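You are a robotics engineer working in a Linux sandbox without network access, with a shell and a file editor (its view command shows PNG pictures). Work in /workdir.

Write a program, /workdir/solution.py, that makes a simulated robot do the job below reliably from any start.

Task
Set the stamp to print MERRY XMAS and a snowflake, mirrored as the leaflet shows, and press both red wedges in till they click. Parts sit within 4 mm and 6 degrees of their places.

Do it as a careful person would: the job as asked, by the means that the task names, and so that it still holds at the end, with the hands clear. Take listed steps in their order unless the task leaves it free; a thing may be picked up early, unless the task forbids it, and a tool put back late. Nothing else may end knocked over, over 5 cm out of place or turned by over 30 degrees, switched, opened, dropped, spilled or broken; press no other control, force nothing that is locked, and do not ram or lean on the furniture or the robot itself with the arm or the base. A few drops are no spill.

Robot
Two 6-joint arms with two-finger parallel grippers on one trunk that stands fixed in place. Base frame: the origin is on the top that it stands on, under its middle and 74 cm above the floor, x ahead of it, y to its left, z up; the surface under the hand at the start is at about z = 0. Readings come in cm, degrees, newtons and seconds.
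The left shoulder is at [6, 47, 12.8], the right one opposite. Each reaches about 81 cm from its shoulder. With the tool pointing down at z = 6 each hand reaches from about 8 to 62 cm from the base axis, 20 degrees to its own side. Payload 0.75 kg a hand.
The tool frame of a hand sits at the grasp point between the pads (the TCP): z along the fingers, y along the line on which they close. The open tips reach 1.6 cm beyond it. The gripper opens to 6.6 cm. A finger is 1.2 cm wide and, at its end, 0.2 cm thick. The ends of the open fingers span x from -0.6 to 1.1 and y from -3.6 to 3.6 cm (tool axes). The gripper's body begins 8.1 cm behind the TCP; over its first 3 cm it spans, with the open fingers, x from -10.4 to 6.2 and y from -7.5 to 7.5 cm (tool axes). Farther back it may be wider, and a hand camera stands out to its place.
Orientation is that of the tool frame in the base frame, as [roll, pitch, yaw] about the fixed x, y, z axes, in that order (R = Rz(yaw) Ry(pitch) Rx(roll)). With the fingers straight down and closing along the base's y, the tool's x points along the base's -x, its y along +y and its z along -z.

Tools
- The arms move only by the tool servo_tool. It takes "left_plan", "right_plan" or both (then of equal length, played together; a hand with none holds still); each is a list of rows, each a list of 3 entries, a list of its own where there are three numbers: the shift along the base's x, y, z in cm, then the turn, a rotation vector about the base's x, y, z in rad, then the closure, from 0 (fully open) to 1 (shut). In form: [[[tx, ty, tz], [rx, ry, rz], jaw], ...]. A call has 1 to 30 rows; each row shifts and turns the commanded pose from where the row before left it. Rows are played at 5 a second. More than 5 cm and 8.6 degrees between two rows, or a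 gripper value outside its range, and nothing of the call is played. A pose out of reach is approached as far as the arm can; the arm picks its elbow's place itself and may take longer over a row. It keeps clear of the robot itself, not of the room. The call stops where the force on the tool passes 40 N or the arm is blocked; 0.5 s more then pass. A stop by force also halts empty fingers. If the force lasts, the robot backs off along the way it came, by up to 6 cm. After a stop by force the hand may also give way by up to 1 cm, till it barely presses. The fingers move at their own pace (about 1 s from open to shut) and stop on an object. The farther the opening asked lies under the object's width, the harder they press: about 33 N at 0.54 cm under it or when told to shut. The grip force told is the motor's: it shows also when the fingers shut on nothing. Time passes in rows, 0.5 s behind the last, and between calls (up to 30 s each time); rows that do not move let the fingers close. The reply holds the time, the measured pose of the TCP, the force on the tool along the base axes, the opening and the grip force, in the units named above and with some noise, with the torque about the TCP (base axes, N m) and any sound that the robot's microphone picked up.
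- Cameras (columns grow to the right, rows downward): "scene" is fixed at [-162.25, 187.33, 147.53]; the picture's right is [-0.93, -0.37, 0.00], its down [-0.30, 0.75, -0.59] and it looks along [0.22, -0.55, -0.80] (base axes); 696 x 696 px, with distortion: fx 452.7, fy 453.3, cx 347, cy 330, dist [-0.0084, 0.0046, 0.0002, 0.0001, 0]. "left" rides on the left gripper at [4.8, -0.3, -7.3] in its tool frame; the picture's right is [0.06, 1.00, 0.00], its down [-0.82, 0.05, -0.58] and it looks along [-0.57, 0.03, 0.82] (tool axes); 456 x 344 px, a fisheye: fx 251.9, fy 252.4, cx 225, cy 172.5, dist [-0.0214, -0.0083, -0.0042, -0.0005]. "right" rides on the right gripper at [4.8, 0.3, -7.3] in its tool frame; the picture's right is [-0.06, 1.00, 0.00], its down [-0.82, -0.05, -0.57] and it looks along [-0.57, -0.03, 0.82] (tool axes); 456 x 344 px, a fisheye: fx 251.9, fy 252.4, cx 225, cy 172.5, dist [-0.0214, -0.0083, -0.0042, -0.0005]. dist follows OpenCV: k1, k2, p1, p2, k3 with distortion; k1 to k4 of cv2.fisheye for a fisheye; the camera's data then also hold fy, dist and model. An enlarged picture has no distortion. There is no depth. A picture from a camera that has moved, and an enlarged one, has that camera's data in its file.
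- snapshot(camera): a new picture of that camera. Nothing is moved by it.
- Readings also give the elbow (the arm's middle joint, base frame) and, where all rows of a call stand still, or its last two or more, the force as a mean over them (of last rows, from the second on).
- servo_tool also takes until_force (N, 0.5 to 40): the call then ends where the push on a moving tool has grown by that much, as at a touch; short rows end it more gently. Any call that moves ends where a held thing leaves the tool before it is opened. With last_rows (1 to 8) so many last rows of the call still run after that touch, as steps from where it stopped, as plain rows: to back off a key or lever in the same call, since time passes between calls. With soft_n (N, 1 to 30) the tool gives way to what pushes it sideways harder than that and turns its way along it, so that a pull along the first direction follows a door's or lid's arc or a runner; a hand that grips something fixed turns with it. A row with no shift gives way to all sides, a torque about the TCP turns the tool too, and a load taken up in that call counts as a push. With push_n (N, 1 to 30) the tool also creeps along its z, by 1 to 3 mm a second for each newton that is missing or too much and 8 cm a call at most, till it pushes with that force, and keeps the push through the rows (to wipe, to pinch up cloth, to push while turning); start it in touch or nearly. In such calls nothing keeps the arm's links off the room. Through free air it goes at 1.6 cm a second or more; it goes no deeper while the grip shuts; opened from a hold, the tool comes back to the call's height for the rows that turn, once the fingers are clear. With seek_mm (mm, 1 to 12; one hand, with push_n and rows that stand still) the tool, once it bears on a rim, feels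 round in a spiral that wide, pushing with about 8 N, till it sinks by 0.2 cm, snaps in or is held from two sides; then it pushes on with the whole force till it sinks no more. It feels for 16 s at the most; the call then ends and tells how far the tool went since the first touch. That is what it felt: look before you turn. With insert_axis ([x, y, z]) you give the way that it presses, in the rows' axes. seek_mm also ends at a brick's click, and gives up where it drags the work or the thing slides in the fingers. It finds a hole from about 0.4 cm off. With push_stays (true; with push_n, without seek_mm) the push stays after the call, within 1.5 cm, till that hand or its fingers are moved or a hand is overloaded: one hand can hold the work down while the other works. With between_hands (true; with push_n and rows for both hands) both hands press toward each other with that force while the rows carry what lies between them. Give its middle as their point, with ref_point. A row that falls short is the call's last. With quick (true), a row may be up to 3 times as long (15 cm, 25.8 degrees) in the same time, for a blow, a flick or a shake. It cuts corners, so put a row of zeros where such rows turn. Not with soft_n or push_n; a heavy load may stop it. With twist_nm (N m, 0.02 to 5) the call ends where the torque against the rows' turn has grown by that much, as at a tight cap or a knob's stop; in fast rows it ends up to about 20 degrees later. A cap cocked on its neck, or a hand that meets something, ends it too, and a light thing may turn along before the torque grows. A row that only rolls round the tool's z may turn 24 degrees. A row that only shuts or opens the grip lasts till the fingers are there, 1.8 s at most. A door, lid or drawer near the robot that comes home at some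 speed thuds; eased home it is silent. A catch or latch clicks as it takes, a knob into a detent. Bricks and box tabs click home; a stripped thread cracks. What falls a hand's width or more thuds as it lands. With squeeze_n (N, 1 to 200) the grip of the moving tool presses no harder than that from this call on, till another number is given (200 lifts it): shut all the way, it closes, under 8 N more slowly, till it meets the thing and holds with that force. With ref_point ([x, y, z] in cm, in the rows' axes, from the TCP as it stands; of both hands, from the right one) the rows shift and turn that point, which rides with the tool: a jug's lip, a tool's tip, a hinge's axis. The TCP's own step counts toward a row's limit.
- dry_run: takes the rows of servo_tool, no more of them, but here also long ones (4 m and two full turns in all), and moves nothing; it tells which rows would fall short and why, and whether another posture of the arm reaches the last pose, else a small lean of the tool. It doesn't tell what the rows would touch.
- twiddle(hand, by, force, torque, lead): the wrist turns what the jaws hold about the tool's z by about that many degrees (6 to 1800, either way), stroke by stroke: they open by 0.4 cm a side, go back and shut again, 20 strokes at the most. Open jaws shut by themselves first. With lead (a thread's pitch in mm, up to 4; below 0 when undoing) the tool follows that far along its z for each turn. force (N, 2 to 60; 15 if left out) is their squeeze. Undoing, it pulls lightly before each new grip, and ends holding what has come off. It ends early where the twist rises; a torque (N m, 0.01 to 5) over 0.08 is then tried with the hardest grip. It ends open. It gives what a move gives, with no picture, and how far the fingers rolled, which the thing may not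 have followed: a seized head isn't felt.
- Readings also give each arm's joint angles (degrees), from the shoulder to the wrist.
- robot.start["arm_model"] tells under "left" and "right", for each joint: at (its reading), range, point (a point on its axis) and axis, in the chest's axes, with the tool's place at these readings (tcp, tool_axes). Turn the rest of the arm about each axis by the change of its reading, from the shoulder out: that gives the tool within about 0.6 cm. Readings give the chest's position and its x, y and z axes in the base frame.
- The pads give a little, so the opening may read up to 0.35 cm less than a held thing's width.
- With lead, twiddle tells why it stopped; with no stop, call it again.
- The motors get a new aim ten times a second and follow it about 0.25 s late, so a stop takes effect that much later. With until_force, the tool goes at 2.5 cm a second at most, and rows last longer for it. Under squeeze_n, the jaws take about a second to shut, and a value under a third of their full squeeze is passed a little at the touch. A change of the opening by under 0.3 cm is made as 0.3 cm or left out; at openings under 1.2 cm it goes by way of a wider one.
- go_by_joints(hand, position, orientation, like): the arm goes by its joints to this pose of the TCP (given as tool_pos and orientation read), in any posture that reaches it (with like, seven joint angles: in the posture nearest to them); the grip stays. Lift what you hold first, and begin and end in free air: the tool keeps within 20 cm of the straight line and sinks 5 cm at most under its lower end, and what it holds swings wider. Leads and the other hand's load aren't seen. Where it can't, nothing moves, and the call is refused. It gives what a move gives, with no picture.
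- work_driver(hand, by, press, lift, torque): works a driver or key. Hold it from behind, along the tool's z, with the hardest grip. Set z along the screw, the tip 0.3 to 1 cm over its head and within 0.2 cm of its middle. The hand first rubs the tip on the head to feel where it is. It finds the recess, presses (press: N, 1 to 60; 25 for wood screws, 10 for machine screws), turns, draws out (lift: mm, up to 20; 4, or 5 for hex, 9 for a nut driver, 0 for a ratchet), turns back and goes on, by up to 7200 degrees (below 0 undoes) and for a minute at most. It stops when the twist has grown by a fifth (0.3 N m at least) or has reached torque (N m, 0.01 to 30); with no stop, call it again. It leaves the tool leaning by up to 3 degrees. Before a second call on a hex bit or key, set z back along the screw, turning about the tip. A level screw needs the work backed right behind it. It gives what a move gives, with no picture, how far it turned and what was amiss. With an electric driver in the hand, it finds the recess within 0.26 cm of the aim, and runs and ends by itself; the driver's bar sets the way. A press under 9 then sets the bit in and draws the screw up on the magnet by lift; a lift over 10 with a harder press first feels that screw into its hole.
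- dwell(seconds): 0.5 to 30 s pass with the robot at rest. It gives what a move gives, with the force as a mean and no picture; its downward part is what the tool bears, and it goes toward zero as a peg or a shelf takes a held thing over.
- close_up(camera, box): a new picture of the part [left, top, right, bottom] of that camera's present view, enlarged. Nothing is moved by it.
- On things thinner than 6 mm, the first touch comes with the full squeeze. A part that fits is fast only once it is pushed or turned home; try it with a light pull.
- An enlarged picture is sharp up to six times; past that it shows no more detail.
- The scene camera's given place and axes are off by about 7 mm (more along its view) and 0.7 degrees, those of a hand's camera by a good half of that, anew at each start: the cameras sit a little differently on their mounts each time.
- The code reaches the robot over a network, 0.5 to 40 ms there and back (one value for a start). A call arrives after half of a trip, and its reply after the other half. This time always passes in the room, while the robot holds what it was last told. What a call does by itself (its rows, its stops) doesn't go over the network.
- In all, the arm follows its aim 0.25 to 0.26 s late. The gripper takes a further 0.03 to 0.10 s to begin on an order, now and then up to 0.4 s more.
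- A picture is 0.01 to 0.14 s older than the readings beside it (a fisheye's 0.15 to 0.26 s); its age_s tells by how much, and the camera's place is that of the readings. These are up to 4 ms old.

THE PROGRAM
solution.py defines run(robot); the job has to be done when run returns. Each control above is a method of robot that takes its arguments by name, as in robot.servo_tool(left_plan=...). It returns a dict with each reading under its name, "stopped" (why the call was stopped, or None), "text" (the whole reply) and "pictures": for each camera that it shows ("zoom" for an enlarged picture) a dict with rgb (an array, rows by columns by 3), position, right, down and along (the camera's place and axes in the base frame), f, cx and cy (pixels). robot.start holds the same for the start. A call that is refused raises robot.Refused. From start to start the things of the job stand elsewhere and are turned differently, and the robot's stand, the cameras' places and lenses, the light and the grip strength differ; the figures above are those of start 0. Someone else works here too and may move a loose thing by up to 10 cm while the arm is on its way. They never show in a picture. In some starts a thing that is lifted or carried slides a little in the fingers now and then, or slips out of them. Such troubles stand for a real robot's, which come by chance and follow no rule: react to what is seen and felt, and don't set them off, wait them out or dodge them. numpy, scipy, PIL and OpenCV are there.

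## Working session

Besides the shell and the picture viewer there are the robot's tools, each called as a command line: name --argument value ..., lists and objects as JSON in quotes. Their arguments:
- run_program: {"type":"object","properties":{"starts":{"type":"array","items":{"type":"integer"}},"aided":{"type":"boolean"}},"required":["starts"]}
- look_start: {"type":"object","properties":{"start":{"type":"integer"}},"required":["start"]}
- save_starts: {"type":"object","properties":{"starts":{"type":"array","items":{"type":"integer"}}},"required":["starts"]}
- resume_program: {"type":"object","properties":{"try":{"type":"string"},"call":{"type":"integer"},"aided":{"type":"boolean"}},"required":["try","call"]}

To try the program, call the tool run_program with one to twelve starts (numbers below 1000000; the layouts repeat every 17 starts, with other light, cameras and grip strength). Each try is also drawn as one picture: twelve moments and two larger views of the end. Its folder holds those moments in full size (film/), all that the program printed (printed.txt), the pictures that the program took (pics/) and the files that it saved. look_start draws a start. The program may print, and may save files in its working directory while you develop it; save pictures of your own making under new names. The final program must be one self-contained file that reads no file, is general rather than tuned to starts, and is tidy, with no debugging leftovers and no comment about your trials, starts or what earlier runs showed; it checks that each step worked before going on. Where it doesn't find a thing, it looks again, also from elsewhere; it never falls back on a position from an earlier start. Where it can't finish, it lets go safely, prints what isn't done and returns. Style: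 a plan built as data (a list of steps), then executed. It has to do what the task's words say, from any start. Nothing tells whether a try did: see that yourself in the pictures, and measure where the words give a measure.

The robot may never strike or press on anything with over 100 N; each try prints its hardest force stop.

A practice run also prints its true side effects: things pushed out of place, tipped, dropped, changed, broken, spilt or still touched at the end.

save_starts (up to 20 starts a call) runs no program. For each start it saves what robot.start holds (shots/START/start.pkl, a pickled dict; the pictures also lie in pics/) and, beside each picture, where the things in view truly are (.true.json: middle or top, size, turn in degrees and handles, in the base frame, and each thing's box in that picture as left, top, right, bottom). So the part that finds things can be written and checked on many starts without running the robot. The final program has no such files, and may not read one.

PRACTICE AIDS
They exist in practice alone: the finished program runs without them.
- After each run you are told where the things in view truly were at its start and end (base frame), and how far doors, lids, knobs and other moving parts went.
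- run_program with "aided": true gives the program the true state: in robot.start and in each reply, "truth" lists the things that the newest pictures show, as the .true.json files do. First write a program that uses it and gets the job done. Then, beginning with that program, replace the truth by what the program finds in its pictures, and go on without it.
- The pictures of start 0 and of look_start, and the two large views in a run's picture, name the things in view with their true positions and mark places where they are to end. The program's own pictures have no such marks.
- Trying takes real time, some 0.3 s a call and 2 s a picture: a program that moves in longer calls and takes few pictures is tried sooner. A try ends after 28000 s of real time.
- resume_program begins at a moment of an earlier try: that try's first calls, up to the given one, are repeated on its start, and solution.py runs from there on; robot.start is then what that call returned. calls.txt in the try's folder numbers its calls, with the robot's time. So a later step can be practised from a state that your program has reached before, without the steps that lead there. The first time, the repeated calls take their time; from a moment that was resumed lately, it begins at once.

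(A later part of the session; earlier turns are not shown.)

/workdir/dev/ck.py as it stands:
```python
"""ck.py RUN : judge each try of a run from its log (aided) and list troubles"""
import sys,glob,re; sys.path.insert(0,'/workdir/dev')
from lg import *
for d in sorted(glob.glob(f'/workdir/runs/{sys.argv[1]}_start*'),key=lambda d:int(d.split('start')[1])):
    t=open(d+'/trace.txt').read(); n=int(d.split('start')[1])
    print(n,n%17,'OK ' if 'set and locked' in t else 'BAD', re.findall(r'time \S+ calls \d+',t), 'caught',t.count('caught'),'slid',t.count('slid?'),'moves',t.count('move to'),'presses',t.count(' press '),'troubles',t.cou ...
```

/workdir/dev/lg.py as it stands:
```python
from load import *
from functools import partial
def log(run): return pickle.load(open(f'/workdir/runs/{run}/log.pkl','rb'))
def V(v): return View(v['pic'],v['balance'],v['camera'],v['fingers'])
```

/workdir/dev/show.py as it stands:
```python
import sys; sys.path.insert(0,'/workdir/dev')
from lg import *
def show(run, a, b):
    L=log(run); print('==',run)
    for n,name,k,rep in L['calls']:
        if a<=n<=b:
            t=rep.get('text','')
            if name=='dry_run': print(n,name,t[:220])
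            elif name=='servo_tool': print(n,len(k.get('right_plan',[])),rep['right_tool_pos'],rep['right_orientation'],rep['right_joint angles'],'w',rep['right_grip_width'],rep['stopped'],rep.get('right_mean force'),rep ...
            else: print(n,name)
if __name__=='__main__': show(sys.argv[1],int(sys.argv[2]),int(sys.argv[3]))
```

run_program --starts '[2,10,14,19,27,31,35,37,39,41,43,46]' --aided true

```text
start 2: the program ran to its end; ended at 799 s after 684 calls; force stops 0; side effects: none; picture: runs/023_start2/film.png
truly, at the start (base frame, cm): type holder middle [33.9, -16.8, 0.8], turned 164.0 degrees; letter m block middle [29.3, -36.7, 1.3], turned 98.0 degrees; letter e block middle [21.9, -36.3, 1.3], turned 22.0 degrees; letter r block middle [48.3, -2.1, 1.3], turned 15.0 degrees; letter r block middle [42.3, -6.5, 1.3], turned 160.0 degrees; letter y block middle [43.2, -25.6, 1.3], turned -67.0 degrees; letter x block middle [22.5, -6.2, 1.3], turned -117.0 degrees; letter m block middle [29.1, -46.6, 1.3], turned 16.0 degrees; letter a block middle [35.0, -5.5, 1.3], turned 176.0 degrees; letter s block middle [16.7, -16.1, 1.3], turned -148.0 degrees; snowflake block middle [20.4, -22.0, 1.3], turned 55.0 degrees; red wedge middle [23.4, -32.0, 0.7], turned 14.0 degrees; red wedge middle [46.6, -15.9, 0.7], turned 82.0 degrees; gold joy topper middle [25.5, 9.0, 2.5], turned -90.0 degrees; burgundy trimmings board middle [34.0, 9.0, 1.1], turned -90.0 degrees; gold jewel middle [33.0, 13.0, 2.5], turned -90.0 degrees
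truly, at the end (base frame, cm): type holder middle [33.9, -16.8, 0.8], turned 164.0 degrees; letter m block middle [29.5, -17.8, 1.9], turned 163.0 degrees; letter e block middle [31.0, -18.2, 1.9], turned 163.0 degrees; letter r block middle [34.0, -19.1, 1.9], turned 164.0 degrees; letter r block middle [32.5, -18.6, 1.9], turned 163.0 degrees; letter y block middle [35.6, -19.5, 1.9], turned 163.0 degrees; letter x block middle [30.7, -13.6, 1.9], turned -16.0 degrees; letter m block middle [32.2, -14.0, 1.9], turned 164.0 degrees; letter a block middle [33.7, -14.5, 1.9], turned 164.0 degrees; letter s block middle [35.2, -14.9, 1.9], turned -16.0 degrees; snowflake block middle [36.7, -15.3, 1.9], turned 164.0 degrees; red wedge middle [37.2, -20.0, 1.7], turned -17.0 degrees; red wedge middle [38.4, -15.8, 1.7], turned -16.0 degrees; rainbow trimmings board middle [34.0, 46.0, 1.1], turned -90.0 degrees; thick rainbow tag middle [40.5, 49.3, 2.3], turned -90.0 degrees; sample card middle [43.5, 27.5, 0.5], turned -90.0 degrees
The stamp is set and locked.
time 799.3 calls 684 pics 216 cpu 20

start 10: the program ran to its end; ended at 870 s after 845 calls; force stops 0; side effects: none; picture: runs/023_start10/film.png
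truly, at the start (base frame, cm): type holder middle [30.9, -24.3, 0.8], turned -85.0 degrees; letter m block middle [38.7, -13.6, 1.3], turned 164.0 degrees; letter e block middle [43.0, -13.3, 1.3], turned -95.0 degrees; letter r block middle [31.2, -34.1, 1.3], turned 4.0 degrees; letter y block middle [17.9, -15.7, 1.3], turned -107.0 degrees; letter x block middle [21.3, -23.5, 1.3], turned -166.0 degrees; letter m block middle [37.9, -38.9, 1.3], turned 81.0 degrees; letter a block middle [20.9, -30.2, 1.3], turned -68.0 degrees; letter s block middle [32.2, -9.1, 1.3], turned -122.0 degrees; snowflake block middle [16.2, -35.8, 1.3], turned 5.0 degrees; red wedge middle [42.4, -31.4, 0.7], turned -110.0 degrees; red wedge middle [28.2, -13.6, 0.7], turned 144.0 degrees; thick rainbow tag middle [40.5, 49.3, 2.3], turned -90.0 degrees; rainbow trimmings board middle [34.0, 46.0, 1.1], turned -90.0 degrees; sample card middle [43.5, 27.5, 0.5], turned -90.0 degrees; joy tag leaflet middle [62.6, 27.5, 13.3], turned -90.0 degrees
truly, at the end (base frame, cm): type holder middle [30.8, -24.3, 0.8], turned -85.0 degrees; letter m block middle [28.9, -26.9, 1.9], turned -85.0 degrees; letter e block middle [33.3, -26.5, 1.9], turned -85.0 degrees; letter r block middle [33.1, -24.9, 1.9], turned -85.0 degrees; letter r block middle [32.9, -23.4, 1.9], turned -85.0 degrees; letter y block middle [32.8, -21.8, 1.9], turned -85.0 degrees; letter x block middle [29.0, -28.4, 1.9], turned 95.0 degrees; letter m block middle [33.3, -28.1, 1.9], turned -85.0 degrees; letter a block middle [28.7, -25.3, 1.9], turned -85.0 degrees; letter s block middle [28.6, -23.7, 1.9], turned 95.0 degrees; snowflake block middle [28.5, -22.1, 1.9], turned -85.0 degrees; red wedge middle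 [32.7, -20.1, 1.7], turned 95.0 degrees; red wedge middle [28.3, -20.4, 1.7], turned -86.0 degrees; thick rainbow tag middle [40.5, 49.3, 2.3], turned -90.0 degrees; rainbow trimmings board middle [34.0, 46.0, 1.1], turned -90.0 degrees; sample card middle [43.5, 27.5, 0.5], turned -90.0 degrees
While setting A in row 2: a part is not where it was.
   at call 320
While setting * in row 2: the arm fell short.
   at call 462
The stamp is set and locked.
time 869.5 calls 845 pics 244 cpu 26

start 14: the program ran to its end; ended at 806 s after 764 calls; force stops 0; side effects: none; picture: runs/023_start14/film.png
truly, at the start (base frame, cm): type holder middle [28.6, -26.2, 0.8], turned 100.0 degrees; letter e block middle [46.2, -22.7, 1.3], turned 58.0 degrees; letter r block middle [24.7, -9.4, 1.3], turned 104.0 degrees; letter r block middle [44.6, -33.9, 1.3], turned -146.0 degrees; letter y block middle [22.8, -36.2, 1.3], turned 56.0 degrees; letter x block middle [25.8, -15.6, 1.3], turned 118.0 degrees; letter m block middle [14.5, -35.0, 1.3], turned 171.0 degrees; letter a block middle [38.9, -9.6, 1.3], turned -179.0 degrees; letter s block middle [39.4, -19.4, 1.3], turned -77.0 degrees; snowflake block middle [30.7, -38.3, 1.3], turned 59.0 degrees; red wedge middle [41.7, -26.0, 0.7], turned 174.0 degrees; red wedge middle [21.2, -13.5, 0.7], turned 144.0 degrees; gold joy topper middle [25.5, 9.0, 2.5], turned -90.0 degrees; thick burgundy tag middle [40.5, 5.7, 2.3], turned -90.0 degrees; burgundy trimmings board middle [34.0, 9.0, 1.1], turned -90.0 degrees; gold jewel middle [33.0, 13.0, 2.5], turned -90.0 degrees
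truly, at the end (base frame, cm): type holder middle [28.6, -26.2, 0.8], turned 100.0 degrees; letter m block middle [30.4, -23.5, 1.9], turned 100.0 degrees; letter e block middle [26.0, -24.2, 1.9], turned 100.0 degrees; letter r block middle [26.6, -27.4, 1.9], turned 100.0 degrees; letter r block middle [26.3, -25.8, 1.9], turned 100.0 degrees; letter y block middle [26.9, -28.9, 1.9], turned 100.0 degrees; letter x block middle [30.1, -21.9, 1.9], turned 100.0 degrees; letter m block middle [25.7, -22.7, 1.9], turned 100.0 degrees; letter a block middle [30.7, -25.0, 1.9], turned 100.0 degrees; letter s block middle [30.9, -26.6, 1.9], turned -80.0 degrees; snowflake block middle [31.2, -28.2, 1.9], turned 100.0 degrees; red wedge middle [27.2, -30.6, 1.7], turned 101.0 degrees; red wedge middle [31.5, -29.8, 1.7], turned 100.0 degrees; rainbow trimmings board middle [34.0, 46.0, 1.1], turned -90.0 degrees; thick rainbow tag middle [40.5, 49.3, 2.3], turned -90.0 degrees; sample card middle [43.5, 27.5, 0.5], turned -90.0 degrees
The stamp is set and locked.
time 806.0 calls 764 pics 234 cpu 21

start 19: the program ran to its end; ended at 1087 s after 875 calls; force stops 0; side effects: none; picture: runs/023_start19/film.png
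truly, at the start (base frame, cm): type holder middle [33.9, -16.8, 0.8], turned 164.0 degrees; letter m block middle [29.3, -36.7, 1.3], turned 98.0 degrees; letter e block middle [21.9, -36.3, 1.3], turned 22.0 degrees; letter r block middle [48.3, -2.1, 1.3], turned 15.0 degrees; letter r block middle [42.3, -6.5, 1.3], turned 160.0 degrees; letter y block middle [43.2, -25.6, 1.3], turned -67.0 degrees; letter x block middle [22.5, -6.2, 1.3], turned -117.0 degrees; letter m block middle [29.1, -46.6, 1.3], turned 16.0 degrees; letter a block middle [35.0, -5.5, 1.3], turned 176.0 degrees; letter s block middle [16.7, -16.1, 1.3], turned -148.0 degrees; snowflake block middle [20.4, -22.0, 1.3], turned 55.0 degrees; red wedge middle [23.4, -32.0, 0.7], turned 14.0 degrees; red wedge middle [46.6, -15.9, 0.7], turned 82.0 degrees; thick burgundy tag middle [40.5, 5.7, 2.3], turned -90.0 degrees; gold jewel middle [33.0, 13.0, 2.5], turned -90.0 degrees; burgundy trimmings board middle [34.0, 9.0, 1.1], turned -90.0 degrees
truly, at the end (base frame, cm): type holder middle [33.9, -16.8, 0.8], turned 164.0 degrees; letter m block middle [29.5, -17.8, 1.9], turned 164.0 degrees; letter e block middle [31.0, -18.2, 1.9], turned 164.0 degrees; letter r block middle [34.0, -19.1, 1.9], turned 164.0 degrees; letter r block middle [32.5, -18.7, 1.9], turned 164.0 degrees; letter y block middle [35.5, -19.6, 1.9], turned 164.0 degrees; letter x block middle [30.7, -13.6, 1.9], turned -16.0 degrees; letter m block middle [32.2, -14.0, 1.9], turned 164.0 degrees; letter a block middle [33.7, -14.5, 1.9], turned 164.0 degrees; letter s block middle [35.2, -14.9, 1.9], turned -16.0 degrees; snowflake block middle [36.8, -15.4, 1.9], turned 164.0 degrees; red wedge middle [37.2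, -20.0, 1.7], turned -17.0 degrees; red wedge middle [38.4, -15.8, 1.7], turned -17.0 degrees; thick rainbow tag middle [40.5, 49.3, 2.3], turned -90.0 degrees; rainbow trimmings board middle [34.0, 46.0, 1.1], turned -90.0 degrees; sample card middle [43.5, 27.5, 0.5], turned -90.0 degrees
While pressing the wedge in row 1 till it clicks: the wedge does not click.
   at call 608
While pressing the wedge in row 1 till it clicks: the wedge does not click.
   at call 646
While pressing the wedge in row 1 till it clicks: the wedge does not click.
   at call 689
While pressing the wedge in row 1 till it clicks: the wedge does not click.
   at call 732
The stamp is set and locked.
time 1086.5 calls 875 pics 226 cpu 26

start 27: the program ran to its end; ended at 806 s after 772 calls; force stops 0; side effects: none; picture: runs/023_start27/film.png
truly, at the start (base frame, cm): type holder middle [30.9, -24.3, 0.8], turned -85.0 degrees; letter m block middle [38.7, -13.6, 1.3], turned 164.0 degrees; letter e block middle [43.0, -13.3, 1.3], turned -95.0 degrees; letter r block middle [31.2, -34.1, 1.3], turned 4.0 degrees; letter r block middle [43.2, -21.4, 1.3], turned -121.0 degrees; letter y block middle [17.9, -15.7, 1.3], turned -107.0 degrees; letter x block middle [21.3, -23.5, 1.3], turned -166.0 degrees; letter m block middle [37.9, -38.9, 1.3], turned 81.0 degrees; letter a block middle [20.9, -30.2, 1.3], turned -68.0 degrees; letter s block middle [32.2, -9.1, 1.3], turned -122.0 degrees; snowflake block middle [16.2, -35.8, 1.3], turned 5.0 degrees; red wedge middle [42.4, -31.4, 0.7], turned -110.0 degrees; red wedge middle [28.2, -13.6, 0.7], turned 144.0 degrees; thick rainbow tag middle [40.5, 49.3, 2.3], turned -90.0 degrees; rainbow trimmings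 board middle [34.0, 46.0, 1.1], turned -90.0 degrees; sample card middle [43.5, 27.5, 0.5], turned -90.0 degrees
truly, at the end (base frame, cm): type holder middle [30.8, -24.3, 0.8], turned -85.0 degrees; letter m block middle [28.9, -26.9, 1.9], turned -85.0 degrees; letter e block middle [33.2, -26.5, 1.9], turned -85.0 degrees; letter r block middle [33.1, -24.9, 1.9], turned -85.0 degrees; letter r block middle [33.0, -23.4, 1.9], turned -85.0 degrees; letter y block middle [32.8, -21.8, 1.9], turned -85.0 degrees; letter x block middle [28.9, -28.5, 1.9], turned 95.0 degrees; letter m block middle [33.4, -28.1, 1.9], turned -85.0 degrees; letter a block middle [28.7, -25.3, 1.9], turned -85.0 degrees; letter s block middle [28.6, -23.7, 1.9], turned 95.0 degrees; snowflake block middle [28.4, -22.1, 1.9], turned 95.0 degrees; red wedge middle [32.7, -20.1, 1.7], turned 95.0 degrees; red wedge middle [28.3, -20.4, 1.7], turned -86.0 degrees; thick rainbow tag middle [40.5, 49.3, 2.3], turned -90.0 degrees; rainbow trimmings board middle [34.0, 46.0, 1.1], turned -90.0 degrees; sample card middle [43.5, 27.5, 0.5], turned -90.0 degrees
While setting * in row 2: the arm fell short.
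   at call 433
The stamp is set and locked.
time 805.9 calls 772 pics 233 cpu 24

start 31: the program ran to its end; ended at 791 s after 726 calls; force stops 0; side effects: none; picture: runs/023_start31/film.png
truly, at the start (base frame, cm): type holder middle [28.6, -26.3, 0.8], turned 100.0 degrees; letter m block middle [44.0, -14.6, 1.3], turned -22.0 degrees; letter e block middle [46.2, -22.7, 1.3], turned 58.0 degrees; letter r block middle [24.7, -9.4, 1.3], turned 104.0 degrees; letter r block middle [44.6, -33.9, 1.3], turned -146.0 degrees; letter y block middle [22.7, -36.2, 1.3], turned 56.0 degrees; letter x block middle [25.7, -15.6, 1.3], turned 118.0 degrees; letter m block middle [14.4, -35.0, 1.3], turned 171.0 degrees; letter a block middle [38.9, -9.6, 1.3], turned -179.0 degrees; letter s block middle [39.4, -19.4, 1.3], turned -77.0 degrees; snowflake block middle [30.7, -38.3, 1.3], turned 59.0 degrees; red wedge middle [41.7, -26.0, 0.7], turned 174.0 degrees; red wedge middle [21.2, -13.5, 0.7], turned 144.0 degrees; thick rainbow tag middle [40.5, 49.3, 2.3], turned -90.0 degrees; rainbow trimmings board middle [34.0, 46.0, 1.1], turned -90.0 degrees; sample card middle [43.5, 27.5, 0.5], turned -90.0 degrees
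truly, at the end (base frame, cm): type holder middle [28.6, -26.2, 0.8], turned 100.0 degrees; letter m block middle [30.4, -23.5, 1.9], turned 100.0 degrees; letter e block middle [26.1, -24.2, 1.9], turned 100.0 degrees; letter r block middle [26.6, -27.4, 1.9], turned 100.0 degrees; letter r block middle [26.3, -25.8, 1.9], turned 100.0 degrees; letter y block middle [26.8, -29.0, 1.9], turned 99.0 degrees; letter x block middle [30.1, -21.9, 1.9], turned 100.0 degrees; letter m block middle [25.8, -22.7, 1.9], turned 100.0 degrees; letter a block middle [30.7, -25.0, 1.9], turned 100.0 degrees; letter s block middle [30.9, -26.6, 1.9], turned -80.0 degrees; snowflake block middle [31.2, -28.2, 1.9], turned 100.0 degrees; red wedge middle [27.1, -30.6, 1.7], turned 100.0 degrees; red wedge middle [31.5, -29.9, 1.7], turned 100.0 degrees; thick rainbow tag middle [40.5, 49.3, 2.3], turned -90.0 degrees; rainbow trimmings board middle [34.0, 46.0, 1.1], turned -90.0 degrees; sample card middle [43.5, 27.5, 0.5], turned -90.0 degrees
The stamp is set and locked.
time 790.9 calls 726 pics 214 cpu 20

start 35: the program ran to its end; ended at 806 s after 723 calls; force stops 0; side effects: none; picture: runs/023_start35/film.png
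truly, at the start (base frame, cm): type holder middle [38.0, -21.6, 0.8], turned 1.0 degrees; letter m block middle [24.6, -9.4, 1.3], turned -174.0 degrees; letter e block middle [32.1, -13.2, 1.3], turned -124.0 degrees; letter r block middle [27.5, -2.5, 1.3], turned -5.0 degrees; letter r block middle [24.1, -23.6, 1.3], turned -174.0 degrees; letter y block middle [29.5, -54.3, 1.3], turned 107.0 degrees; letter x block middle [26.3, -30.0, 1.3], turned -68.0 degrees; letter m block middle [25.2, -34.2, 1.3], turned -68.0 degrees; letter a block middle [35.4, -40.4, 1.3], turned -159.0 degrees; letter s block middle [44.5, -4.5, 1.3], turned -74.0 degrees; snowflake block middle [35.9, -35.4, 1.3], turned -66.0 degrees; red wedge middle [40.6, -30.6, 0.7], turned 28.0 degrees; red wedge middle [18.4, -33.6, 0.7], turned 105.0 degrees; thick rainbow tag middle [40.5, 49.3, 2.3], turned -90.0 degrees; rainbow trimmings board middle [34.0, 46.0, 1.1], turned -90.0 degrees; sample card middle [43.5, 27.5, 0.5], turned -90.0 degrees
truly, at the end (base frame, cm): type holder middle [38.0, -21.6, 0.8], turned 1.0 degrees; letter m block middle [40.5, -23.7, 1.9], turned 1.0 degrees; letter e block middle [40.4, -19.3, 1.9], turned 1.0 degrees; letter r block middle [37.2, -19.4, 1.9], turned 1.0 degrees; letter r block middle [38.8, -19.3, 1.9], turned 1.0 degrees; letter y block middle [35.6, -19.5, 1.9], turned 1.0 degrees; letter x block middle [42.0, -23.7, 1.9], turned -179.0 degrees; letter m block middle [41.9, -19.3, 1.9], turned 1.0 degrees; letter a block middle [38.9, -23.8, 1.9], turned 1.0 degrees; letter s block middle [37.3, -23.8, 1.9], turned -179.0 degrees; snowflake block middle [35.7, -23.9, 1.9], turned -179.0 degrees; red wedge middle [34.0,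 -23.9, 1.7], turned 1.0 degrees; red wedge middle [33.9, -19.5, 1.7], turned 1.0 degrees; thick rainbow tag middle [40.5, 49.3, 2.3], turned -90.0 degrees; rainbow trimmings board middle [34.0, 46.0, 1.1], turned -90.0 degrees; sample card middle [43.5, 27.5, 0.5], turned -90.0 degrees
The stamp is set and locked.
time 806.1 calls 723 pics 223 cpu 22

start 37: the program ran to its end; ended at 925 s after 792 calls; force stops 0; side effects: none; picture: runs/023_start37/film.png
truly, at the start (base frame, cm): type holder middle [29.5, -21.5, 0.8], turned -94.0 degrees; letter m block middle [32.7, -11.4, 1.3], turned -153.0 degrees; letter e block middle [39.0, -37.8, 1.3], turned -164.0 degrees; letter r block middle [45.6, -1.3, 1.3], turned -100.0 degrees; letter r block middle [35.3, -34.8, 1.3], turned -82.0 degrees; letter y block middle [38.7, -28.4, 1.3], turned -3.0 degrees; letter x block middle [21.5, -25.0, 1.3], turned -69.0 degrees; letter m block middle [9.9, -23.7, 1.3], turned -96.0 degrees; letter a block middle [26.7, -30.5, 1.3], turned 10.0 degrees; letter s block middle [43.8, -27.8, 1.3], turned 136.0 degrees; snowflake block middle [13.7, -30.6, 1.3], turned -104.0 degrees; red wedge middle [29.0, -1.4, 0.7], turned -62.0 degrees; red wedge middle [39.4, -10.1, 0.7], turned -131.0 degrees; gold joy topper middle [25.5, 9.0, 2.5], turned -90.0 degrees; thick burgundy tag middle [40.5, 5.7, 2.3], turned -90.0 degrees; burgundy trimmings board middle [34.0, 9.0, 1.1], turned -90.0 degrees
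truly, at the end (base frame, cm): type holder middle [29.4, -21.6, 0.8], turned -93.0 degrees; letter m block middle [27.1, -23.8, 1.9], turned -94.0 degrees; letter e block middle [31.5, -24.1, 1.9], turned -93.0 degrees; letter r block middle [31.7, -21.0, 1.9], turned -93.0 degrees; letter r block middle [31.6, -22.5, 1.9], turned -93.0 degrees; letter y block middle [31.7, -19.4, 1.9], turned -93.0 degrees; letter x block middle [27.0, -25.4, 1.9], turned 86.0 degrees; letter m block middle [31.4, -25.7, 1.9], turned -93.0 degrees; letter a block middle [27.2, -22.3, 1.9], turned -94.0 degrees; letter s block middle [27.3, -20.7, 1.9], turned -94.0 degrees; snowflake block middle [27.4, -19.1, 1.9], turned 86.0 degrees; red wedge middle [27.5, -17.4, 1.7], turned 86.0 degrees; red wedge middle [31.9, -17.7, 1.7], turned 87.0 degrees; rainbow trimmings board middle [34.0, 46.0, 1.1], turned -90.0 degrees; thick rainbow tag middle [40.5, 49.3, 2.3], turned -90.0 degrees; sample card middle [43.5, 27.5, 0.5], turned -90.0 degrees
While setting M in row 2: a part is not where it was.
   at call 310
The stamp is set and locked.
time 924.7 calls 792 pics 239 cpu 24

start 39: the program ran to its end; ended at 924 s after 809 calls; force stops 0; side effects: none; picture: runs/023_start39/film.png
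truly, at the start (base frame, cm): type holder middle [39.8, -23.3, 0.8], turned -77.0 degrees; letter m block middle [25.2, -19.8, 1.3], turned 5.0 degrees; letter e block middle [27.7, -28.7, 1.3], turned -96.0 degrees; letter r block middle [12.8, -23.8, 1.3], turned -92.0 degrees; letter r block middle [40.2, -33.3, 1.3], turned -9.0 degrees; letter y block middle [43.9, -38.7, 1.3], turned -69.0 degrees; letter x block middle [45.6, -0.8, 1.3], turned 161.0 degrees; letter m block middle [32.9, -44.2, 1.3], turned 110.0 degrees; letter a block middle [21.7, -12.4, 1.3], turned 74.0 degrees; letter s block middle [16.9, -27.8, 1.3], turned 81.0 degrees; snowflake block middle [27.9, -42.6, 1.3], turned 118.0 degrees; red wedge middle [10.4, -31.9, 0.7], turned 48.0 degrees; red wedge middle [45.2, -43.6, 0.7], turned -81.0 degrees; thick rainbow tag middle [40.5, 49.3, 2.3], turned -90.0 degrees; rainbow trimmings board middle [34.0, 46.0, 1.1], turned -90.0 degrees; sample card middle [43.5, 27.5, 0.5], turned -90.0 degrees
truly, at the end (base frame, cm): type holder middle [39.8, -23.3, 0.8], turned -77.0 degrees; letter m block middle [42.8, -26.7, 1.9], turned -77.0 degrees; letter e block middle [42.4, -25.1, 1.9], turned -77.0 degrees; letter r block middle [41.7, -22.1, 1.9], turned -77.0 degrees; letter r block middle [42.1, -23.6, 1.9], turned -77.0 degrees; letter y block middle [41.4, -20.5, 1.9], turned -77.0 degrees; letter x block middle [38.5, -27.7, 1.9], turned -77.0 degrees; letter m block middle [38.2, -26.1, 1.9], turned -77.0 degrees; letter a block middle [37.8, -24.6, 1.9], turned -77.0 degrees; letter s block middle [37.4, -23.1, 1.9], turned -77.0 degrees; snowflake block middle [37.1, -21.5, 1.9], turned -77.0 degrees; red wedge middle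 [41.0, -18.8, 1.7], turned -77.0 degrees; red wedge middle [36.7, -19.8, 1.7], turned 103.0 degrees; thick rainbow tag middle [40.5, 49.3, 2.3], turned -90.0 degrees; rainbow trimmings board middle [34.0, 46.0, 1.1], turned -90.0 degrees; sample card middle [43.5, 27.5, 0.5], turned -90.0 degrees
While setting M in row 2: a part is not where it was.
   at call 366
While setting the wedge in row 2: the arm was stopped.
   at call 705
The stamp is set and locked.
time 924.0 calls 809 pics 253 cpu 28

start 41: the program ran to its end; ended at 759 s after 727 calls; force stops 0; side effects: none; picture: runs/023_start41/film.png
truly, at the start (base frame, cm): type holder middle [27.1, -35.1, 0.8], turned 101.0 degrees; letter m block middle [12.3, -21.9, 1.3], turned 173.0 degrees; letter e block middle [26.6, -5.4, 1.3], turned -56.0 degrees; letter r block middle [8.2, -29.4, 1.3], turned 155.0 degrees; letter r block middle [36.7, -42.1, 1.3], turned 172.0 degrees; letter y block middle [43.3, -39.5, 1.3], turned -41.0 degrees; letter x block middle [32.6, -18.5, 1.3], turned 29.0 degrees; letter m block middle [43.3, -56.1, 1.3], turned 124.0 degrees; letter a block middle [26.3, -24.9, 1.3], turned -70.0 degrees; letter s block middle [34.8, -11.6, 1.3], turned 146.0 degrees; snowflake block middle [25.1, -46.0, 1.3], turned 66.0 degrees; red wedge middle [17.0, -21.2, 0.7], turned -47.0 degrees; red wedge middle [41.7, -25.3, 0.7], turned -9.0 degrees; gold joy topper middle [25.5, 9.0, 2.5], turned -90.0 degrees; thick burgundy tag middle [40.5, 5.7, 2.3], turned -90.0 degrees; burgundy trimmings board middle [34.0, 9.0, 1.1], turned -90.0 degrees
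truly, at the end (base frame, cm): type holder middle [27.1, -35.1, 0.8], turned 101.0 degrees; letter m block middle [24.2, -31.6, 1.9], turned 101.0 degrees; letter e block middle [24.5, -33.2, 1.9], turned 101.0 degrees; letter r block middle [25.1, -36.3, 1.9], turned 101.0 degrees; letter r block middle [24.8, -34.7, 1.9], turned 101.0 degrees; letter y block middle [25.4, -37.8, 1.9], turned 101.0 degrees; letter x block middle [28.5, -30.7, 1.9], turned 101.0 degrees; letter m block middle [28.8, -32.3, 1.9], turned 101.0 degrees; letter a block middle [29.1, -33.8, 1.9], turned 101.0 degrees; letter s block middle [29.5, -35.4, 1.9], turned 101.0 degrees; snowflake block middle [29.8, -37.0, 1.9], turned 101.0 degrees; red wedge middle [25.8, -39.5, 1.7], turned 102.0 degrees; red wedge middle [30.1, -38.6, 1.7], turned -78.0 degrees; rainbow trimmings board middle [34.0, 46.0, 1.1], turned -90.0 degrees; thick rainbow tag middle [40.5, 49.3, 2.3], turned -90.0 degrees; stamp leaflet middle [61.2, -30.0, 13.3], turned -92.0 degrees
While setting R in row 1: a part is not where it was.
   at call 188
The stamp is set and locked.
time 758.7 calls 727 pics 226 cpu 23

start 43: the program ran to its end; ended at 841 s after 797 calls; force stops 0; side effects: none; picture: runs/023_start43/film.png
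truly, at the start (base frame, cm): type holder middle [34.1, -23.6, 0.8], turned 179.0 degrees; letter m block middle [42.9, -56.6, 1.3], turned -122.0 degrees; letter e block middle [42.9, -48.2, 1.3], turned 37.0 degrees; letter r block middle [20.1, -35.3, 1.3], turned -111.0 degrees; letter r block middle [35.7, -46.9, 1.3], turned -117.0 degrees; letter y block middle [45.5, -28.1, 1.3], turned 163.0 degrees; letter x block middle [27.7, -7.5, 1.3], turned -156.0 degrees; letter m block middle [30.2, -40.3, 1.3], turned 99.0 degrees; letter a block middle [43.7, -23.2, 1.3], turned -92.0 degrees; letter s block middle [24.1, -30.3, 1.3], turned -95.0 degrees; snowflake block middle [23.7, -21.5, 1.3], turned -97.0 degrees; red wedge middle [18.5, -47.6, 0.7], turned -152.0 degrees; red wedge middle [24.5, -37.4, 0.7], turned 11.0 degrees; thick rainbow tag middle [40.5, 44.3, 2.3], turned -90.0 degrees; rainbow trimmings board middle [34.0, 41.0, 1.1], turned -90.0 degrees; sample card middle [43.5, 22.5, 0.5], turned -90.0 degrees
truly, at the end (base frame, cm): type holder middle [34.0, -23.7, 0.8], turned 179.0 degrees; letter m block middle [31.6, -21.4, 1.9], turned 179.0 degrees; letter e block middle [31.6, -25.8, 1.9], turned 179.0 degrees; letter r block middle [33.1, -25.9, 1.9], turned 179.0 degrees; letter r block middle [34.7, -25.9, 1.9], turned 179.0 degrees; letter y block middle [36.3, -25.9, 1.9], turned 179.0 degrees; letter x block middle [30.0, -21.4, 1.9], turned -1.0 degrees; letter m block middle [30.0, -25.8, 1.9], turned 179.0 degrees; letter a block middle [33.2, -21.5, 1.9], turned 179.0 degrees; letter s block middle [34.8, -21.5, 1.9], turned -1.0 degrees; snowflake block middle [36.4, -21.5, 1.9], turned -1.0 degrees; red wedge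 middle [38.1, -21.5, 1.7], turned -2.0 degrees; red wedge middle [38.0, -25.9, 1.7], turned 179.0 degrees; thick rainbow tag middle [40.5, 44.3, 2.3], turned -90.0 degrees; rainbow trimmings board middle [34.0, 41.0, 1.1], turned -90.0 degrees; sample card middle [43.5, 22.5, 0.5], turned -90.0 degrees
While setting the wedge in row 2: there is no way to take the part.
   at call 588
While setting the wedge in row 2: there is no way to take the part.
   at call 619
While setting the wedge in row 2: there is no way to take the part.
   at call 650
While setting the wedge in row 2: there is no way to take the part.
   at call 681
The stamp is set and locked.
time 841.3 calls 797 pics 236 cpu 28

start 46: the program ran to its end; ended at 828 s after 718 calls; force stops 0; side effects: none; picture: runs/023_start46/film.png
truly, at the start (base frame, cm): type holder middle [32.2, -37.0, 0.8], turned -97.0 degrees; letter m block middle [34.6, -8.7, 1.3], turned 119.0 degrees; letter e block middle [20.3, -12.7, 1.3], turned -127.0 degrees; letter r block middle [23.6, -6.7, 1.3], turned 8.0 degrees; letter r block middle [36.0, -22.1, 1.3], turned 10.0 degrees; letter y block middle [45.0, -39.9, 1.3], turned -25.0 degrees; letter x block middle [40.9, -21.1, 1.3], turned 69.0 degrees; letter m block middle [40.9, -41.4, 1.3], turned -159.0 degrees; letter a block middle [47.9, -30.0, 1.3], turned 134.0 degrees; letter s block middle [19.3, -30.7, 1.3], turned 47.0 degrees; snowflake block middle [39.6, -27.6, 1.3], turned 22.0 degrees; red wedge middle [30.9, -22.5, 0.7], turned 91.0 degrees; red wedge middle [32.6, -2.2, 0.7], turned -64.0 degrees; thick rainbow tag middle [40.5, 49.3, 2.3], turned -90.0 degrees; rainbow trimmings board middle [34.0, 46.0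, 1.1], turned -90.0 degrees; sample card middle [43.5, 27.5, 0.5], turned -90.0 degrees
truly, at the end (base frame, cm): type holder middle [32.2, -37.0, 0.8], turned -97.0 degrees; letter m block middle [29.7, -39.1, 1.9], turned -97.0 degrees; letter e block middle [34.1, -39.6, 1.9], turned -97.0 degrees; letter r block middle [34.5, -36.5, 1.9], turned -96.0 degrees; letter r block middle [34.3, -38.1, 1.9], turned -97.0 degrees; letter y block middle [34.7, -34.9, 1.9], turned -96.0 degrees; letter x block middle [29.6, -40.7, 1.9], turned -97.0 degrees; letter m block middle [33.9, -41.2, 1.9], turned -97.0 degrees; letter a block middle [29.9, -37.5, 1.9], turned -97.0 degrees; letter s block middle [30.1, -36.0, 1.9], turned -97.0 degrees; snowflake block middle [30.3, -34.4, 1.9], turned -97.0 degrees; red wedge middle [34.9, -33.2, 1.7], turned -96.0 degrees; red wedge middle [30.5, -32.7, 1.7], turned -97.0 degrees; thick rainbow tag middle [40.5, 49.3, 2.3], turned -90.0 degrees; rainbow trimmings board middle [34.0, 46.0, 1.1], turned -90.0 degrees; sample card middle [43.5, 27.5, 0.5], turned -90.0 degrees
The stamp is set and locked.
time 827.5 calls 718 pics 223 cpu 21
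```

```bash
cd /workdir; rm -rf dev/src_v4; cp -r src dev/src_v4; python3 dev/ck.py 023; awk '$1>=540 && $1<=790' runs/023_start19/trace.txt | grep -v "firm" | cut -c1-120 | head -150
```

```text
2 2 OK  ['time 799.3 calls 684'] caught 0 slid 0 moves 3 presses 9 troubles 0
10 10 OK  ['time 869.5 calls 845'] caught 1 slid 0 moves 4 presses 7 troubles 2
14 14 OK  ['time 806.0 calls 764'] caught 1 slid 0 moves 5 presses 10 troubles 0
19 2 OK  ['time 1086.5 calls 875'] caught 0 slid 0 moves 3 presses 51 troubles 4
27 10 OK  ['time 805.9 calls 772'] caught 2 slid 0 moves 3 presses 9 troubles 1
31 14 OK  ['time 790.9 calls 726'] caught 0 slid 0 moves 5 presses 6 troubles 0
35 1 OK  ['time 806.1 calls 723'] caught 0 slid 3 moves 4 presses 11 troubles 0
37 3 OK  ['time 924.7 calls 792'] caught 0 slid 0 moves 4 presses 7 troubles 1
39 5 OK  ['time 924.0 calls 809'] caught 2 slid 4 moves 5 presses 10 troubles 2
41 7 OK  ['time 758.7 calls 727'] caught 0 slid 2 moves 2 presses 9 troubles 1
43 9 OK  ['time 841.3 calls 797'] caught 0 slid 1 moves 3 presses 10 troubles 4
46 12 OK  ['time 827.5 calls 718'] caught 2 slid 2 moves 4 presses 8 troubles 0
543   loc 1.0 72 [-0.02 -0.01  0.03]
546   loc 1.0 72 [ 0.02 -0.    0.  ]
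552   loc 1.0 72 [-0.03  0.01 -0.02]
553   grip 1.89 33.0 [-0.05  0.   -0.15]
555   held 1.0 35 ch [0.01 0.02 0.  ] [ 0.   0.  -0.1]
558   held 0.8 28 ch [-0.  0.  0.] [ 0.  0. -0.]
559      h 0.92 162 [0.02 0.01 0.02] [ 0.01 -0.    0.01]
559         at [-4.33  2.13  3.78] [-0.2 -0.1 -0.1] F [-3.31, -2.01, -0.47]
561      h 0.93 157 [0.02 0.01 0.02] [ 0.02 -0.02  0.  ]
561         at [-4.38  2.21  3.51] [-0.   0.1  0.1] F [0.3, 0.14, 1.67]
563      h 0.94 135 [0.02 0.02 0.02] [ 0.01 -0.02  0.02]
563         at [-4.33  2.32  2.05] [-0.1 -0.  -0. ] F [0.19, 0.47, 1.61]
565      h 0.92 137 [0.02 0.01 0.02] [-0.01 -0.   -0.01]
565         at [-3.97  2.3   1.74] [ 0.1 -0.2 -0.7] F [0.48, 0.3, 1.51]
567      h 0.92 142 [0.01 0.01 0.02] [0.02 0.01 0.01]
567         at [-4.04  2.2   1.74] [-0.1 -0.  -0.2] F [-0.27, -0.53, -1.4]
569      h 0.89 132 [0.01 0.02 0.02] [-0.02 -0.01 -0.01]
569         at [-3.93  2.12  1.24] [-0.5 -0.2 -0.1] F [0.0, -0.95, 3.46]
570    touch [-0.88, -1.11, 7.29] -0.01
571    press [-0.42, -1.65, 10.16] [0. 0. 0.] 0
572    press [-0.32, -2.09, 14.08] [-0.   -0.01 -0.01] 0
573    press [-2.06, -3.2, 16.67] [-0.   -0.02 -0.03] 0
574    press [0.13, -0.52, 13.81] [-0.17 -0.07 -0.58] 0
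580      h 0.97 199 [0.01 0.01 0.02] [ 0.   -0.02  0.  ]
580   seated wedge 0.97 36 [0.16 0.02 0.06] [-0.4  0.1 -0.1]
584      h 0.94 122 [0.01 0.01 0.03] [-0.01  0.02 -0.05]
589      h 0.97 116 [0.01 0.02 0.03] [-0.01  0.03  0.01]
592    touch [-2.11, -1.83, 0.8] -0.07
593    touch [-1.47, -1.46, 0.53] -0.22
594    touch [-1.39, -1.27, 0.94] -0.3
595    touch [-1.52, -1.8, 4.04] -0.33
596    touch [-1.63, -1.59, 4.28] -0.33
597    touch [-0.79, -1.2, 6.8] -0.34
598    press [-1.44, -1.04, 9.03] [ 0.05  0.06 -0.01] 0
599    press [-1.13, -1.37, 13.34] [ 0.06  0.06 -0.02] 0
600    press [-1.98, -2.8, 16.5] [ 0.06  0.06 -0.03] 0
601    press [-0.98, -0.96, 18.14] [ 0.07  0.07 -0.04] 0
602    press [-0.61, -1.23, 23.0] [ 0.08  0.08 -0.06] 0
603    press [-1.44, -1.75, 24.14] [ 0.06  0.09 -0.07] 0
604    press [-1.23, -1.88, 25.71] [ 0.07  0.09 -0.08] 0
605    press [-1.32, -1.48, 29.3] [ 0.07  0.09 -0.09] 0
606    press [-2.12, -2.6, 33.63] [ 0.07  0.09 -0.09] 0
617      h 0.91 128 [0.01 0.01 0.03] [-0.02  0.01 -0.02]
622      h 0.91 110 [0.01 0.02 0.03] [ 0.02 -0.02  0.01]
625    touch [-1.16, -0.88, -0.86] 0.02
626    touch [-1.28, -1.23, -0.21] 0.02
627    touch [-0.59, -0.5, 0.16] 0.02
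628    touch [-0.49, -0.42, 0.5] 0.03
629    touch [-0.02, -0.26, 1.02] 0.04
630    touch [-0.58, -0.41, 1.1] -0.1
631    touch [0.36, 0.3, 1.31] -0.12
632    touch [0.55, 0.18, 1.58] -0.22
633    touch [0.66, 0.85, 3.15] -0.37
634    touch [1.01, 0.98, 5.19] -0.37
635    press [0.98, 1.35, 9.29] [ 0.01  0.03 -0.05] 0
636    press [1.16, 2.08, 11.87] [-0.01  0.04 -0.09] 0
637    press [-0.02, 0.63, 13.29] [-0.02  0.05 -0.1 ] 0
638    press [0.93, 0.71, 15.99] [-0.02  0.06 -0.11] 0
639    press [0.73, 0.76, 18.6] [-0.02  0.05 -0.12] 0
640    press [-0.6, -0.38, 22.44] [-0.01  0.05 -0.12] 0
641    press [-0.6, -0.03, 28.32] [-0.01  0.05 -0.13] 0
642    press [-1.02, -0.82, 30.05] [-0.01  0.05 -0.13] 0
643    press [-0.47, -0.35, 33.11] [-0.    0.05 -0.13] 0
658      h 0.93 127 [0.01 0.01 0.03] [-0.02 -0.01  0.02]
663      h 0.92 110 [0.01 0.02 0.03] [ 0.01  0.01 -0.01]
667    touch [-0.12, -0.25, -1.24] 0.01
668    touch [0.31, 0.45, -0.99] 0.03
669    touch [1.18, 0.76, -0.45] 0.03
670    touch [1.47, 0.86, 0.77] 0.05
671    touch [0.3, 0.29, 0.5] 0.04
672    touch [0.6, 0.37, 1.2] 0.01
673    touch [0.44, 0.24, 1.57] -0.02
674    touch [0.56, 0.37, 1.5] -0.12
675    touch [0.15, 0.37, 2.86] -0.2
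676    touch [0.47, 0.86, 5.2] -0.23
677    press [0.92, 0.31, 8.56] [ 0.02  0.04 -0.04] 0
678    press [0.98, 0.59, 11.78] [ 0.05  0.04 -0.09] 0
679    press [0.89, 1.08, 13.96] [ 0.04  0.06 -0.11] 0
680    press [0.6, 0.4, 18.76] [ 0.02  0.07 -0.13] 0
681    press [-0.03, 0.3, 20.8] [ 0.02  0.07 -0.13] 0
682    press [-0.13, -0.06, 22.96] [ 0.02  0.07 -0.13] 0
683    press [0.18, 0.35, 28.79] [ 0.02  0.07 -0.14] 0
684    press [-1.18, -1.08, 29.84] [ 0.02  0.07 -0.14] 0
685    press [-1.37, -0.75, 32.1] [ 0.02  0.07 -0.14] 0
686    press [0.38, 0.16, 36.55] [-0.01  0.08 -0.12] 0
699      h 0.92 127 [0.01 0.01 0.03] [-0.04 -0.01  0.03]
703      h 0.92 108 [0.01 0.02 0.03] [ 0.02 -0.03 -0.03]
708    touch [0.42, 0.11, -1.43] 0.04
709    touch [-0.03, 0.38, -1.08] 0.06
710    touch [0.64, 0.33, -0.01] 0.08
711    touch [0.73, 0.31, -0.2] 0.08
712    touch [1.36, 0.69, 0.69] 0.09
713    touch [0.59, 0.44, 1.06] 0.08
714    touch [0.92, 0.48, 1.13] 0.03
715    touch [0.77, 0.36, 1.68] -0.02
716    touch [0.38, 0.11, 1.49] -0.12
717    touch [0.55, 0.27, 1.57] -0.24
718    touch [0.47, 0.15, 2.54] -0.41
719    touch [0.35, 0.28, 4.33] -0.43
720    touch [-0.33, -0.26, 5.7] -0.45
721    press [-0.86, -0.38, 9.26] [-0.03  0.07 -0.07] 0
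722    press [0.98, 0.36, 13.41] [-0.01  0.07 -0.09] 0
723    press [-0.38, -0.13, 15.23] [-0.01  0.07 -0.09] 0
724    press [0.47, -0.09, 20.08] [-0.01  0.07 -0.09] 0
725    press [-1.55, -1.27, 22.22] [-0.01  0.07 -0.1 ] 0
726    press [-2.33, -1.61, 23.8] [-0.01  0.07 -0.1 ] 0
727    press [-0.35, -0.43, 31.48] [-0.    0.07 -0.11] 0
728    press [-1.1, -1.27, 31.79] [-0.    0.07 -0.11] 0
729    press [-1.78, -1.45, 33.67] [ 0.    0.07 -0.11] 0
743      h 0.91 118 [0.01 0.01 0.03] [-0.04 -0.    0.02]
745      h 0.91 109 [0.01 0.02 0.03] [ 0.03 -0.02 -0.03]
747    touch [0.45, 0.08, 1.77] -0.13
748    touch [0.18, -0.38, 2.89] -0.27
749    touch [-0.07, -0.52, 5.8] -0.28
750    press [1.31, -0.25, 11.59] [-0.    0.   -0.01] 0
751    press [0.38, -0.95, 12.86] [-0.    0.   -0.02] 0
752    press [-0.15, -1.58, 15.42] [-0.   -0.01 -0.02] 0
753    press [-0.93, -2.07, 18.08] [-0.02 -0.02 -0.03] 0
754    press [0.13, -1.51, 22.63] [-0.01  0.   -0.04] 0
755    press [0.27, -0.8, 23.93] [-0.   -0.03 -0.12] 1
776 survey w
779   ribs [0.   0.   0.08 0.  ] [-0.15 -0.99  0.  ]
779 wedge wedge [ 47.51 -16.97   0.65] 90
779   move to [ 36.17 -28.03   0.09] 10
786   loc 1.0 48 [ 0.02  0.02 -0.04]
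790   loc 1.0 48 [-0.    0.01  0.02]
```

```bash
cd /workdir; awk '$1>=575 && $1<=740' runs/023_start43/trace.txt | cut -c1-120 | head -40; python3 dev/show.py 023_start39 698 707;  awk '$1>=680 && $1<=740' runs/023_start39/trace.txt | cut -c1-120 | head -30; python3 dev/show.py 023_start27 420 433
```

```text
601 survey w
604   ribs [0.03 0.   0.   0.  ] [ 0.87  0.5  -0.  ]
604 wedge wedge [ 18.45 -46.87   0.66] 90
632 survey w
635   ribs [0.04 0.   0.   0.01] [ 0.87  0.5  -0.  ]
635 wedge wedge [ 18.42 -46.89   0.68] 90
663 survey w
666   ribs [0.04 0.   0.   0.  ] [0.87 0.5  0.  ]
666 wedge wedge [ 18.42 -46.85   0.72] 90
691 survey w
694   ribs [0.03 0.   0.   0.  ] [ 0.87  0.5  -0.  ]
694 wedge wedge [ 18.44 -46.85   0.7 ] 90
697   move to [ 32.85 -46.09   0.09] 10
701   loc 1.0 48 [ 0.02 -0.03 -0.05]
704   loc 1.0 48 [-0.01  0.03  0.04]
709   loc 1.0 48 [ 0.01 -0.03 -0.  ]
710   grip 1.87 32.2 [ 0.08  0.04 -0.04]
712   firm 1.0 28 0.036
712   held 1.0 28 ch [-0.02  0.   -0.03] [ 0.  -0.1 -0. ]
715   firm 0.96 27 0.009
715   held 0.96 27 ch [-0.01 -0.    0.  ] [ 0.  0. -0.]
718   firm 0.96 27 0.007
718   held 0.96 27 ch [-0.   -0.    0.01] [ 0.  0. -0.]
720    touch [0.19, -0.52, 1.9] -0.19
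721    touch [0.11, -0.86, 1.71] -0.28
722    touch [0.26, -0.7, 1.8] -0.46
723    touch [-4.6, -1.36, 10.17] -0.52
732   ribs [0.03 0.   0.   0.  ] [-0. -0.  1.]
732 wedge wedge [ 32.81 -45.84   1.05] 0
736   loc 1.0 72 [ 0.01 -0.02  0.04]
739   loc 1.0 72 [ 0.01 -0.01  0.  ]
== 023_start39
698 close_up
699 5 [46.1, -42.07, 2.6] [-179.4, 47.5, 105.7] [27.8, 27.6, 0.0, 105.6, -49.9, 70.0, 130.2] w 3.08 None [0.92, -0.21, 1.53] 
700 close_up
701 3 [46.12, -42.06, 2.58] [-179.4, 47.5, 105.9] [27.8, 27.6, 0.0, 105.7, -50.0, 69.9, 130.2] w 1.87 None [0.6, 0.45, 1.87] 
702 6 [45.76, -42.09, 6.74] [-178.2, 47.7, 105.9] [28.0, 22.8, 0.0, 104.0, -47.7, 75.2, 125.0] w 1.87 None [-0.01, -0.43, -2.3] 
703 close_up
704 dry_run every row is in reach
705 17 [40.78, -44.43, 5.72] [-162.0, -11.7, 102.4] [0.2, 19.4, 0.0, 100.2, 7.2, 80.8, 73.4] w 0.0 stopped in row 11 (right hand): the held thing left the tool; the commanded pose is now the measured one None 
706 3 [40.78, -44.41, 5.73] [-162.0, -11.8, 102.4] [0.2, 19.4, 0.0, 100.2, 7.3, 80.7, 73.4] w 1.09 None [-0.23, -0.04, -0.11] 
707 6 [40.78, -44.42, 9.88] [-161.1, -11.6, 101.6] [0.2, 16.3, 0.0, 96.2, 7.1, 88.4, 75.1] w 1.09 None [-0.02, 0.05, -2.37] 
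686      h 0.93 173 [0.01 0.01 0.02] [-0.03 -0.03 -0.  ]
686   seated wedge 1.0 48 [-0.07  0.    0.01] [-0.2 -0.1  0.4]
691   ribs [0.01 0.   0.   0.1 ] [-0.18  0.98 -0.  ]
691 wedge wedge [ 44.74 -42.17   0.76] 90
691   move to [ 39.03 -43.17   0.09] 10
696   loc 1.0 72 [ 0.03 -0.02  0.03]
698   loc 0.99 71 [-0.02 -0.03 -0.01]
700   loc 0.88 63 [ 0.03 -0.01  0.01]
701   grip 1.87 28.9 [0.04 0.06 0.07]
703   firm 1.0 30 0.006
703   held 1.0 30 ch [ 0. -0.  0.] [0. 0. 0.]
717 survey w
720   ribs [0.   0.   0.   0.04] [-0.86  0.52 -0.  ]
720 wedge wedge [ 35.01 -39.63   0.73] 90
720   move to [ 36.15 -40.09   0.09] 10
724   loc 1.0 48 [ 0.02 -0.1  -0.04]
726   loc 0.98 47 [ 0.01  0.01 -0.02]
729   loc 1.0 48 [ 0.02 -0.01 -0.05]
730   grip 1.87 28.6 [ 0.09 -0.08 -0.  ]
732   firm 1.0 30 0.006
732   held 1.0 30 ch [0.   0.01 0.  ] [ 0.  0. -0.]
735   firm 0.69 24 0.011
735   slid? 0.8 43
735   held 0.69 24 ch [0.   0.   0.01] [ 0. -0. -0.]
737   firm 0.69 24 0.008
737   slid? 0.8 43
737   held 0.69 24 ch [0.   0.   0.01] [ 0. -0. -0.]
739    touch [0.22, 0.22, 1.1] -0.11
740    touch [1.02, 0.3, 1.47] -0.38
== 023_start27
420 19 [17.08, -35.63, 7.39] [179.5, -1.4, -174.4] [44.1, -30.8, 0.0, 149.2, 1.5, 62.4, 37.7] w 2.77 None [1.11, 2.53, 0.56] 
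421 3 [17.09, -35.67, 7.37] [179.6, -1.4, -174.3] [44.1, -30.8, 0.0, 149.2, 1.4, 62.4, 37.7] w 3.08 None [1.64, 1.79, 1.05] 
422 close_up
423 6 [16.89, -36.01, 4.94] [-179.6, -1.0, -175.3] [44.7, -27.9, 0.0, 152.8, 0.5, 56.2, 39.7] w 3.08 None None 
424 5 [16.91, -35.99, 4.89] [-179.6, -1.0, -175.2] [44.8, -27.7, 0.0, 152.9, 0.4, 56.0, 39.7] w 3.08 None None 
425 5 [16.83, -36.01, 4.95] [-179.5, -0.9, -175.3] [45.1, -28.0, 0.0, 152.9, 0.3, 56.1, 40.3] w 3.08 None [2.42, 1.42, -0.14] 
426 5 [16.82, -36.02, 4.95] [-179.5, -0.9, -175.3] [45.1, -28.0, 0.0, 153.0, 0.3, 56.1, 40.3] w 3.08 None None 
427 5 [16.81, -36.03, 4.94] [-179.5, -0.9, -175.3] [45.2, -28.0, 0.0, 153.0, 0.3, 56.1, 40.3] w 3.08 None None 
428 close_up
429 5 [16.8, -36.03, 4.93] [-179.4, -1.0, -175.3] [45.2, -28.0, 0.0, 153.0, 0.3, 56.1, 40.3] w 3.08 None None 
430 5 [16.79, -36.04, 4.93] [-179.4, -1.0, -175.3] [45.2, -28.0, 0.0, 153.0, 0.3, 56.1, 40.3] w 3.08 None None 
431 5 [16.78, -36.05, 4.92] [-179.4, -1.0, -175.3] [45.2, -28.0, 0.0, 153.0, 0.3, 56.1, 40.3] w 3.08 None None 
432 5 [16.74, -36.08, 4.89] [-179.4, -1.0, -175.3] [45.2, -28.0, 0.0, 153.1, 0.3, 56.1, 40.3] w 3.08 None None 
433 5 [16.73, -36.09, 4.88] [-179.4, -1.0, -175.3] [45.2, -28.0, 0.0, 153.1, 0.3, 56.1, 40.3] w 3.08 None None 
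```

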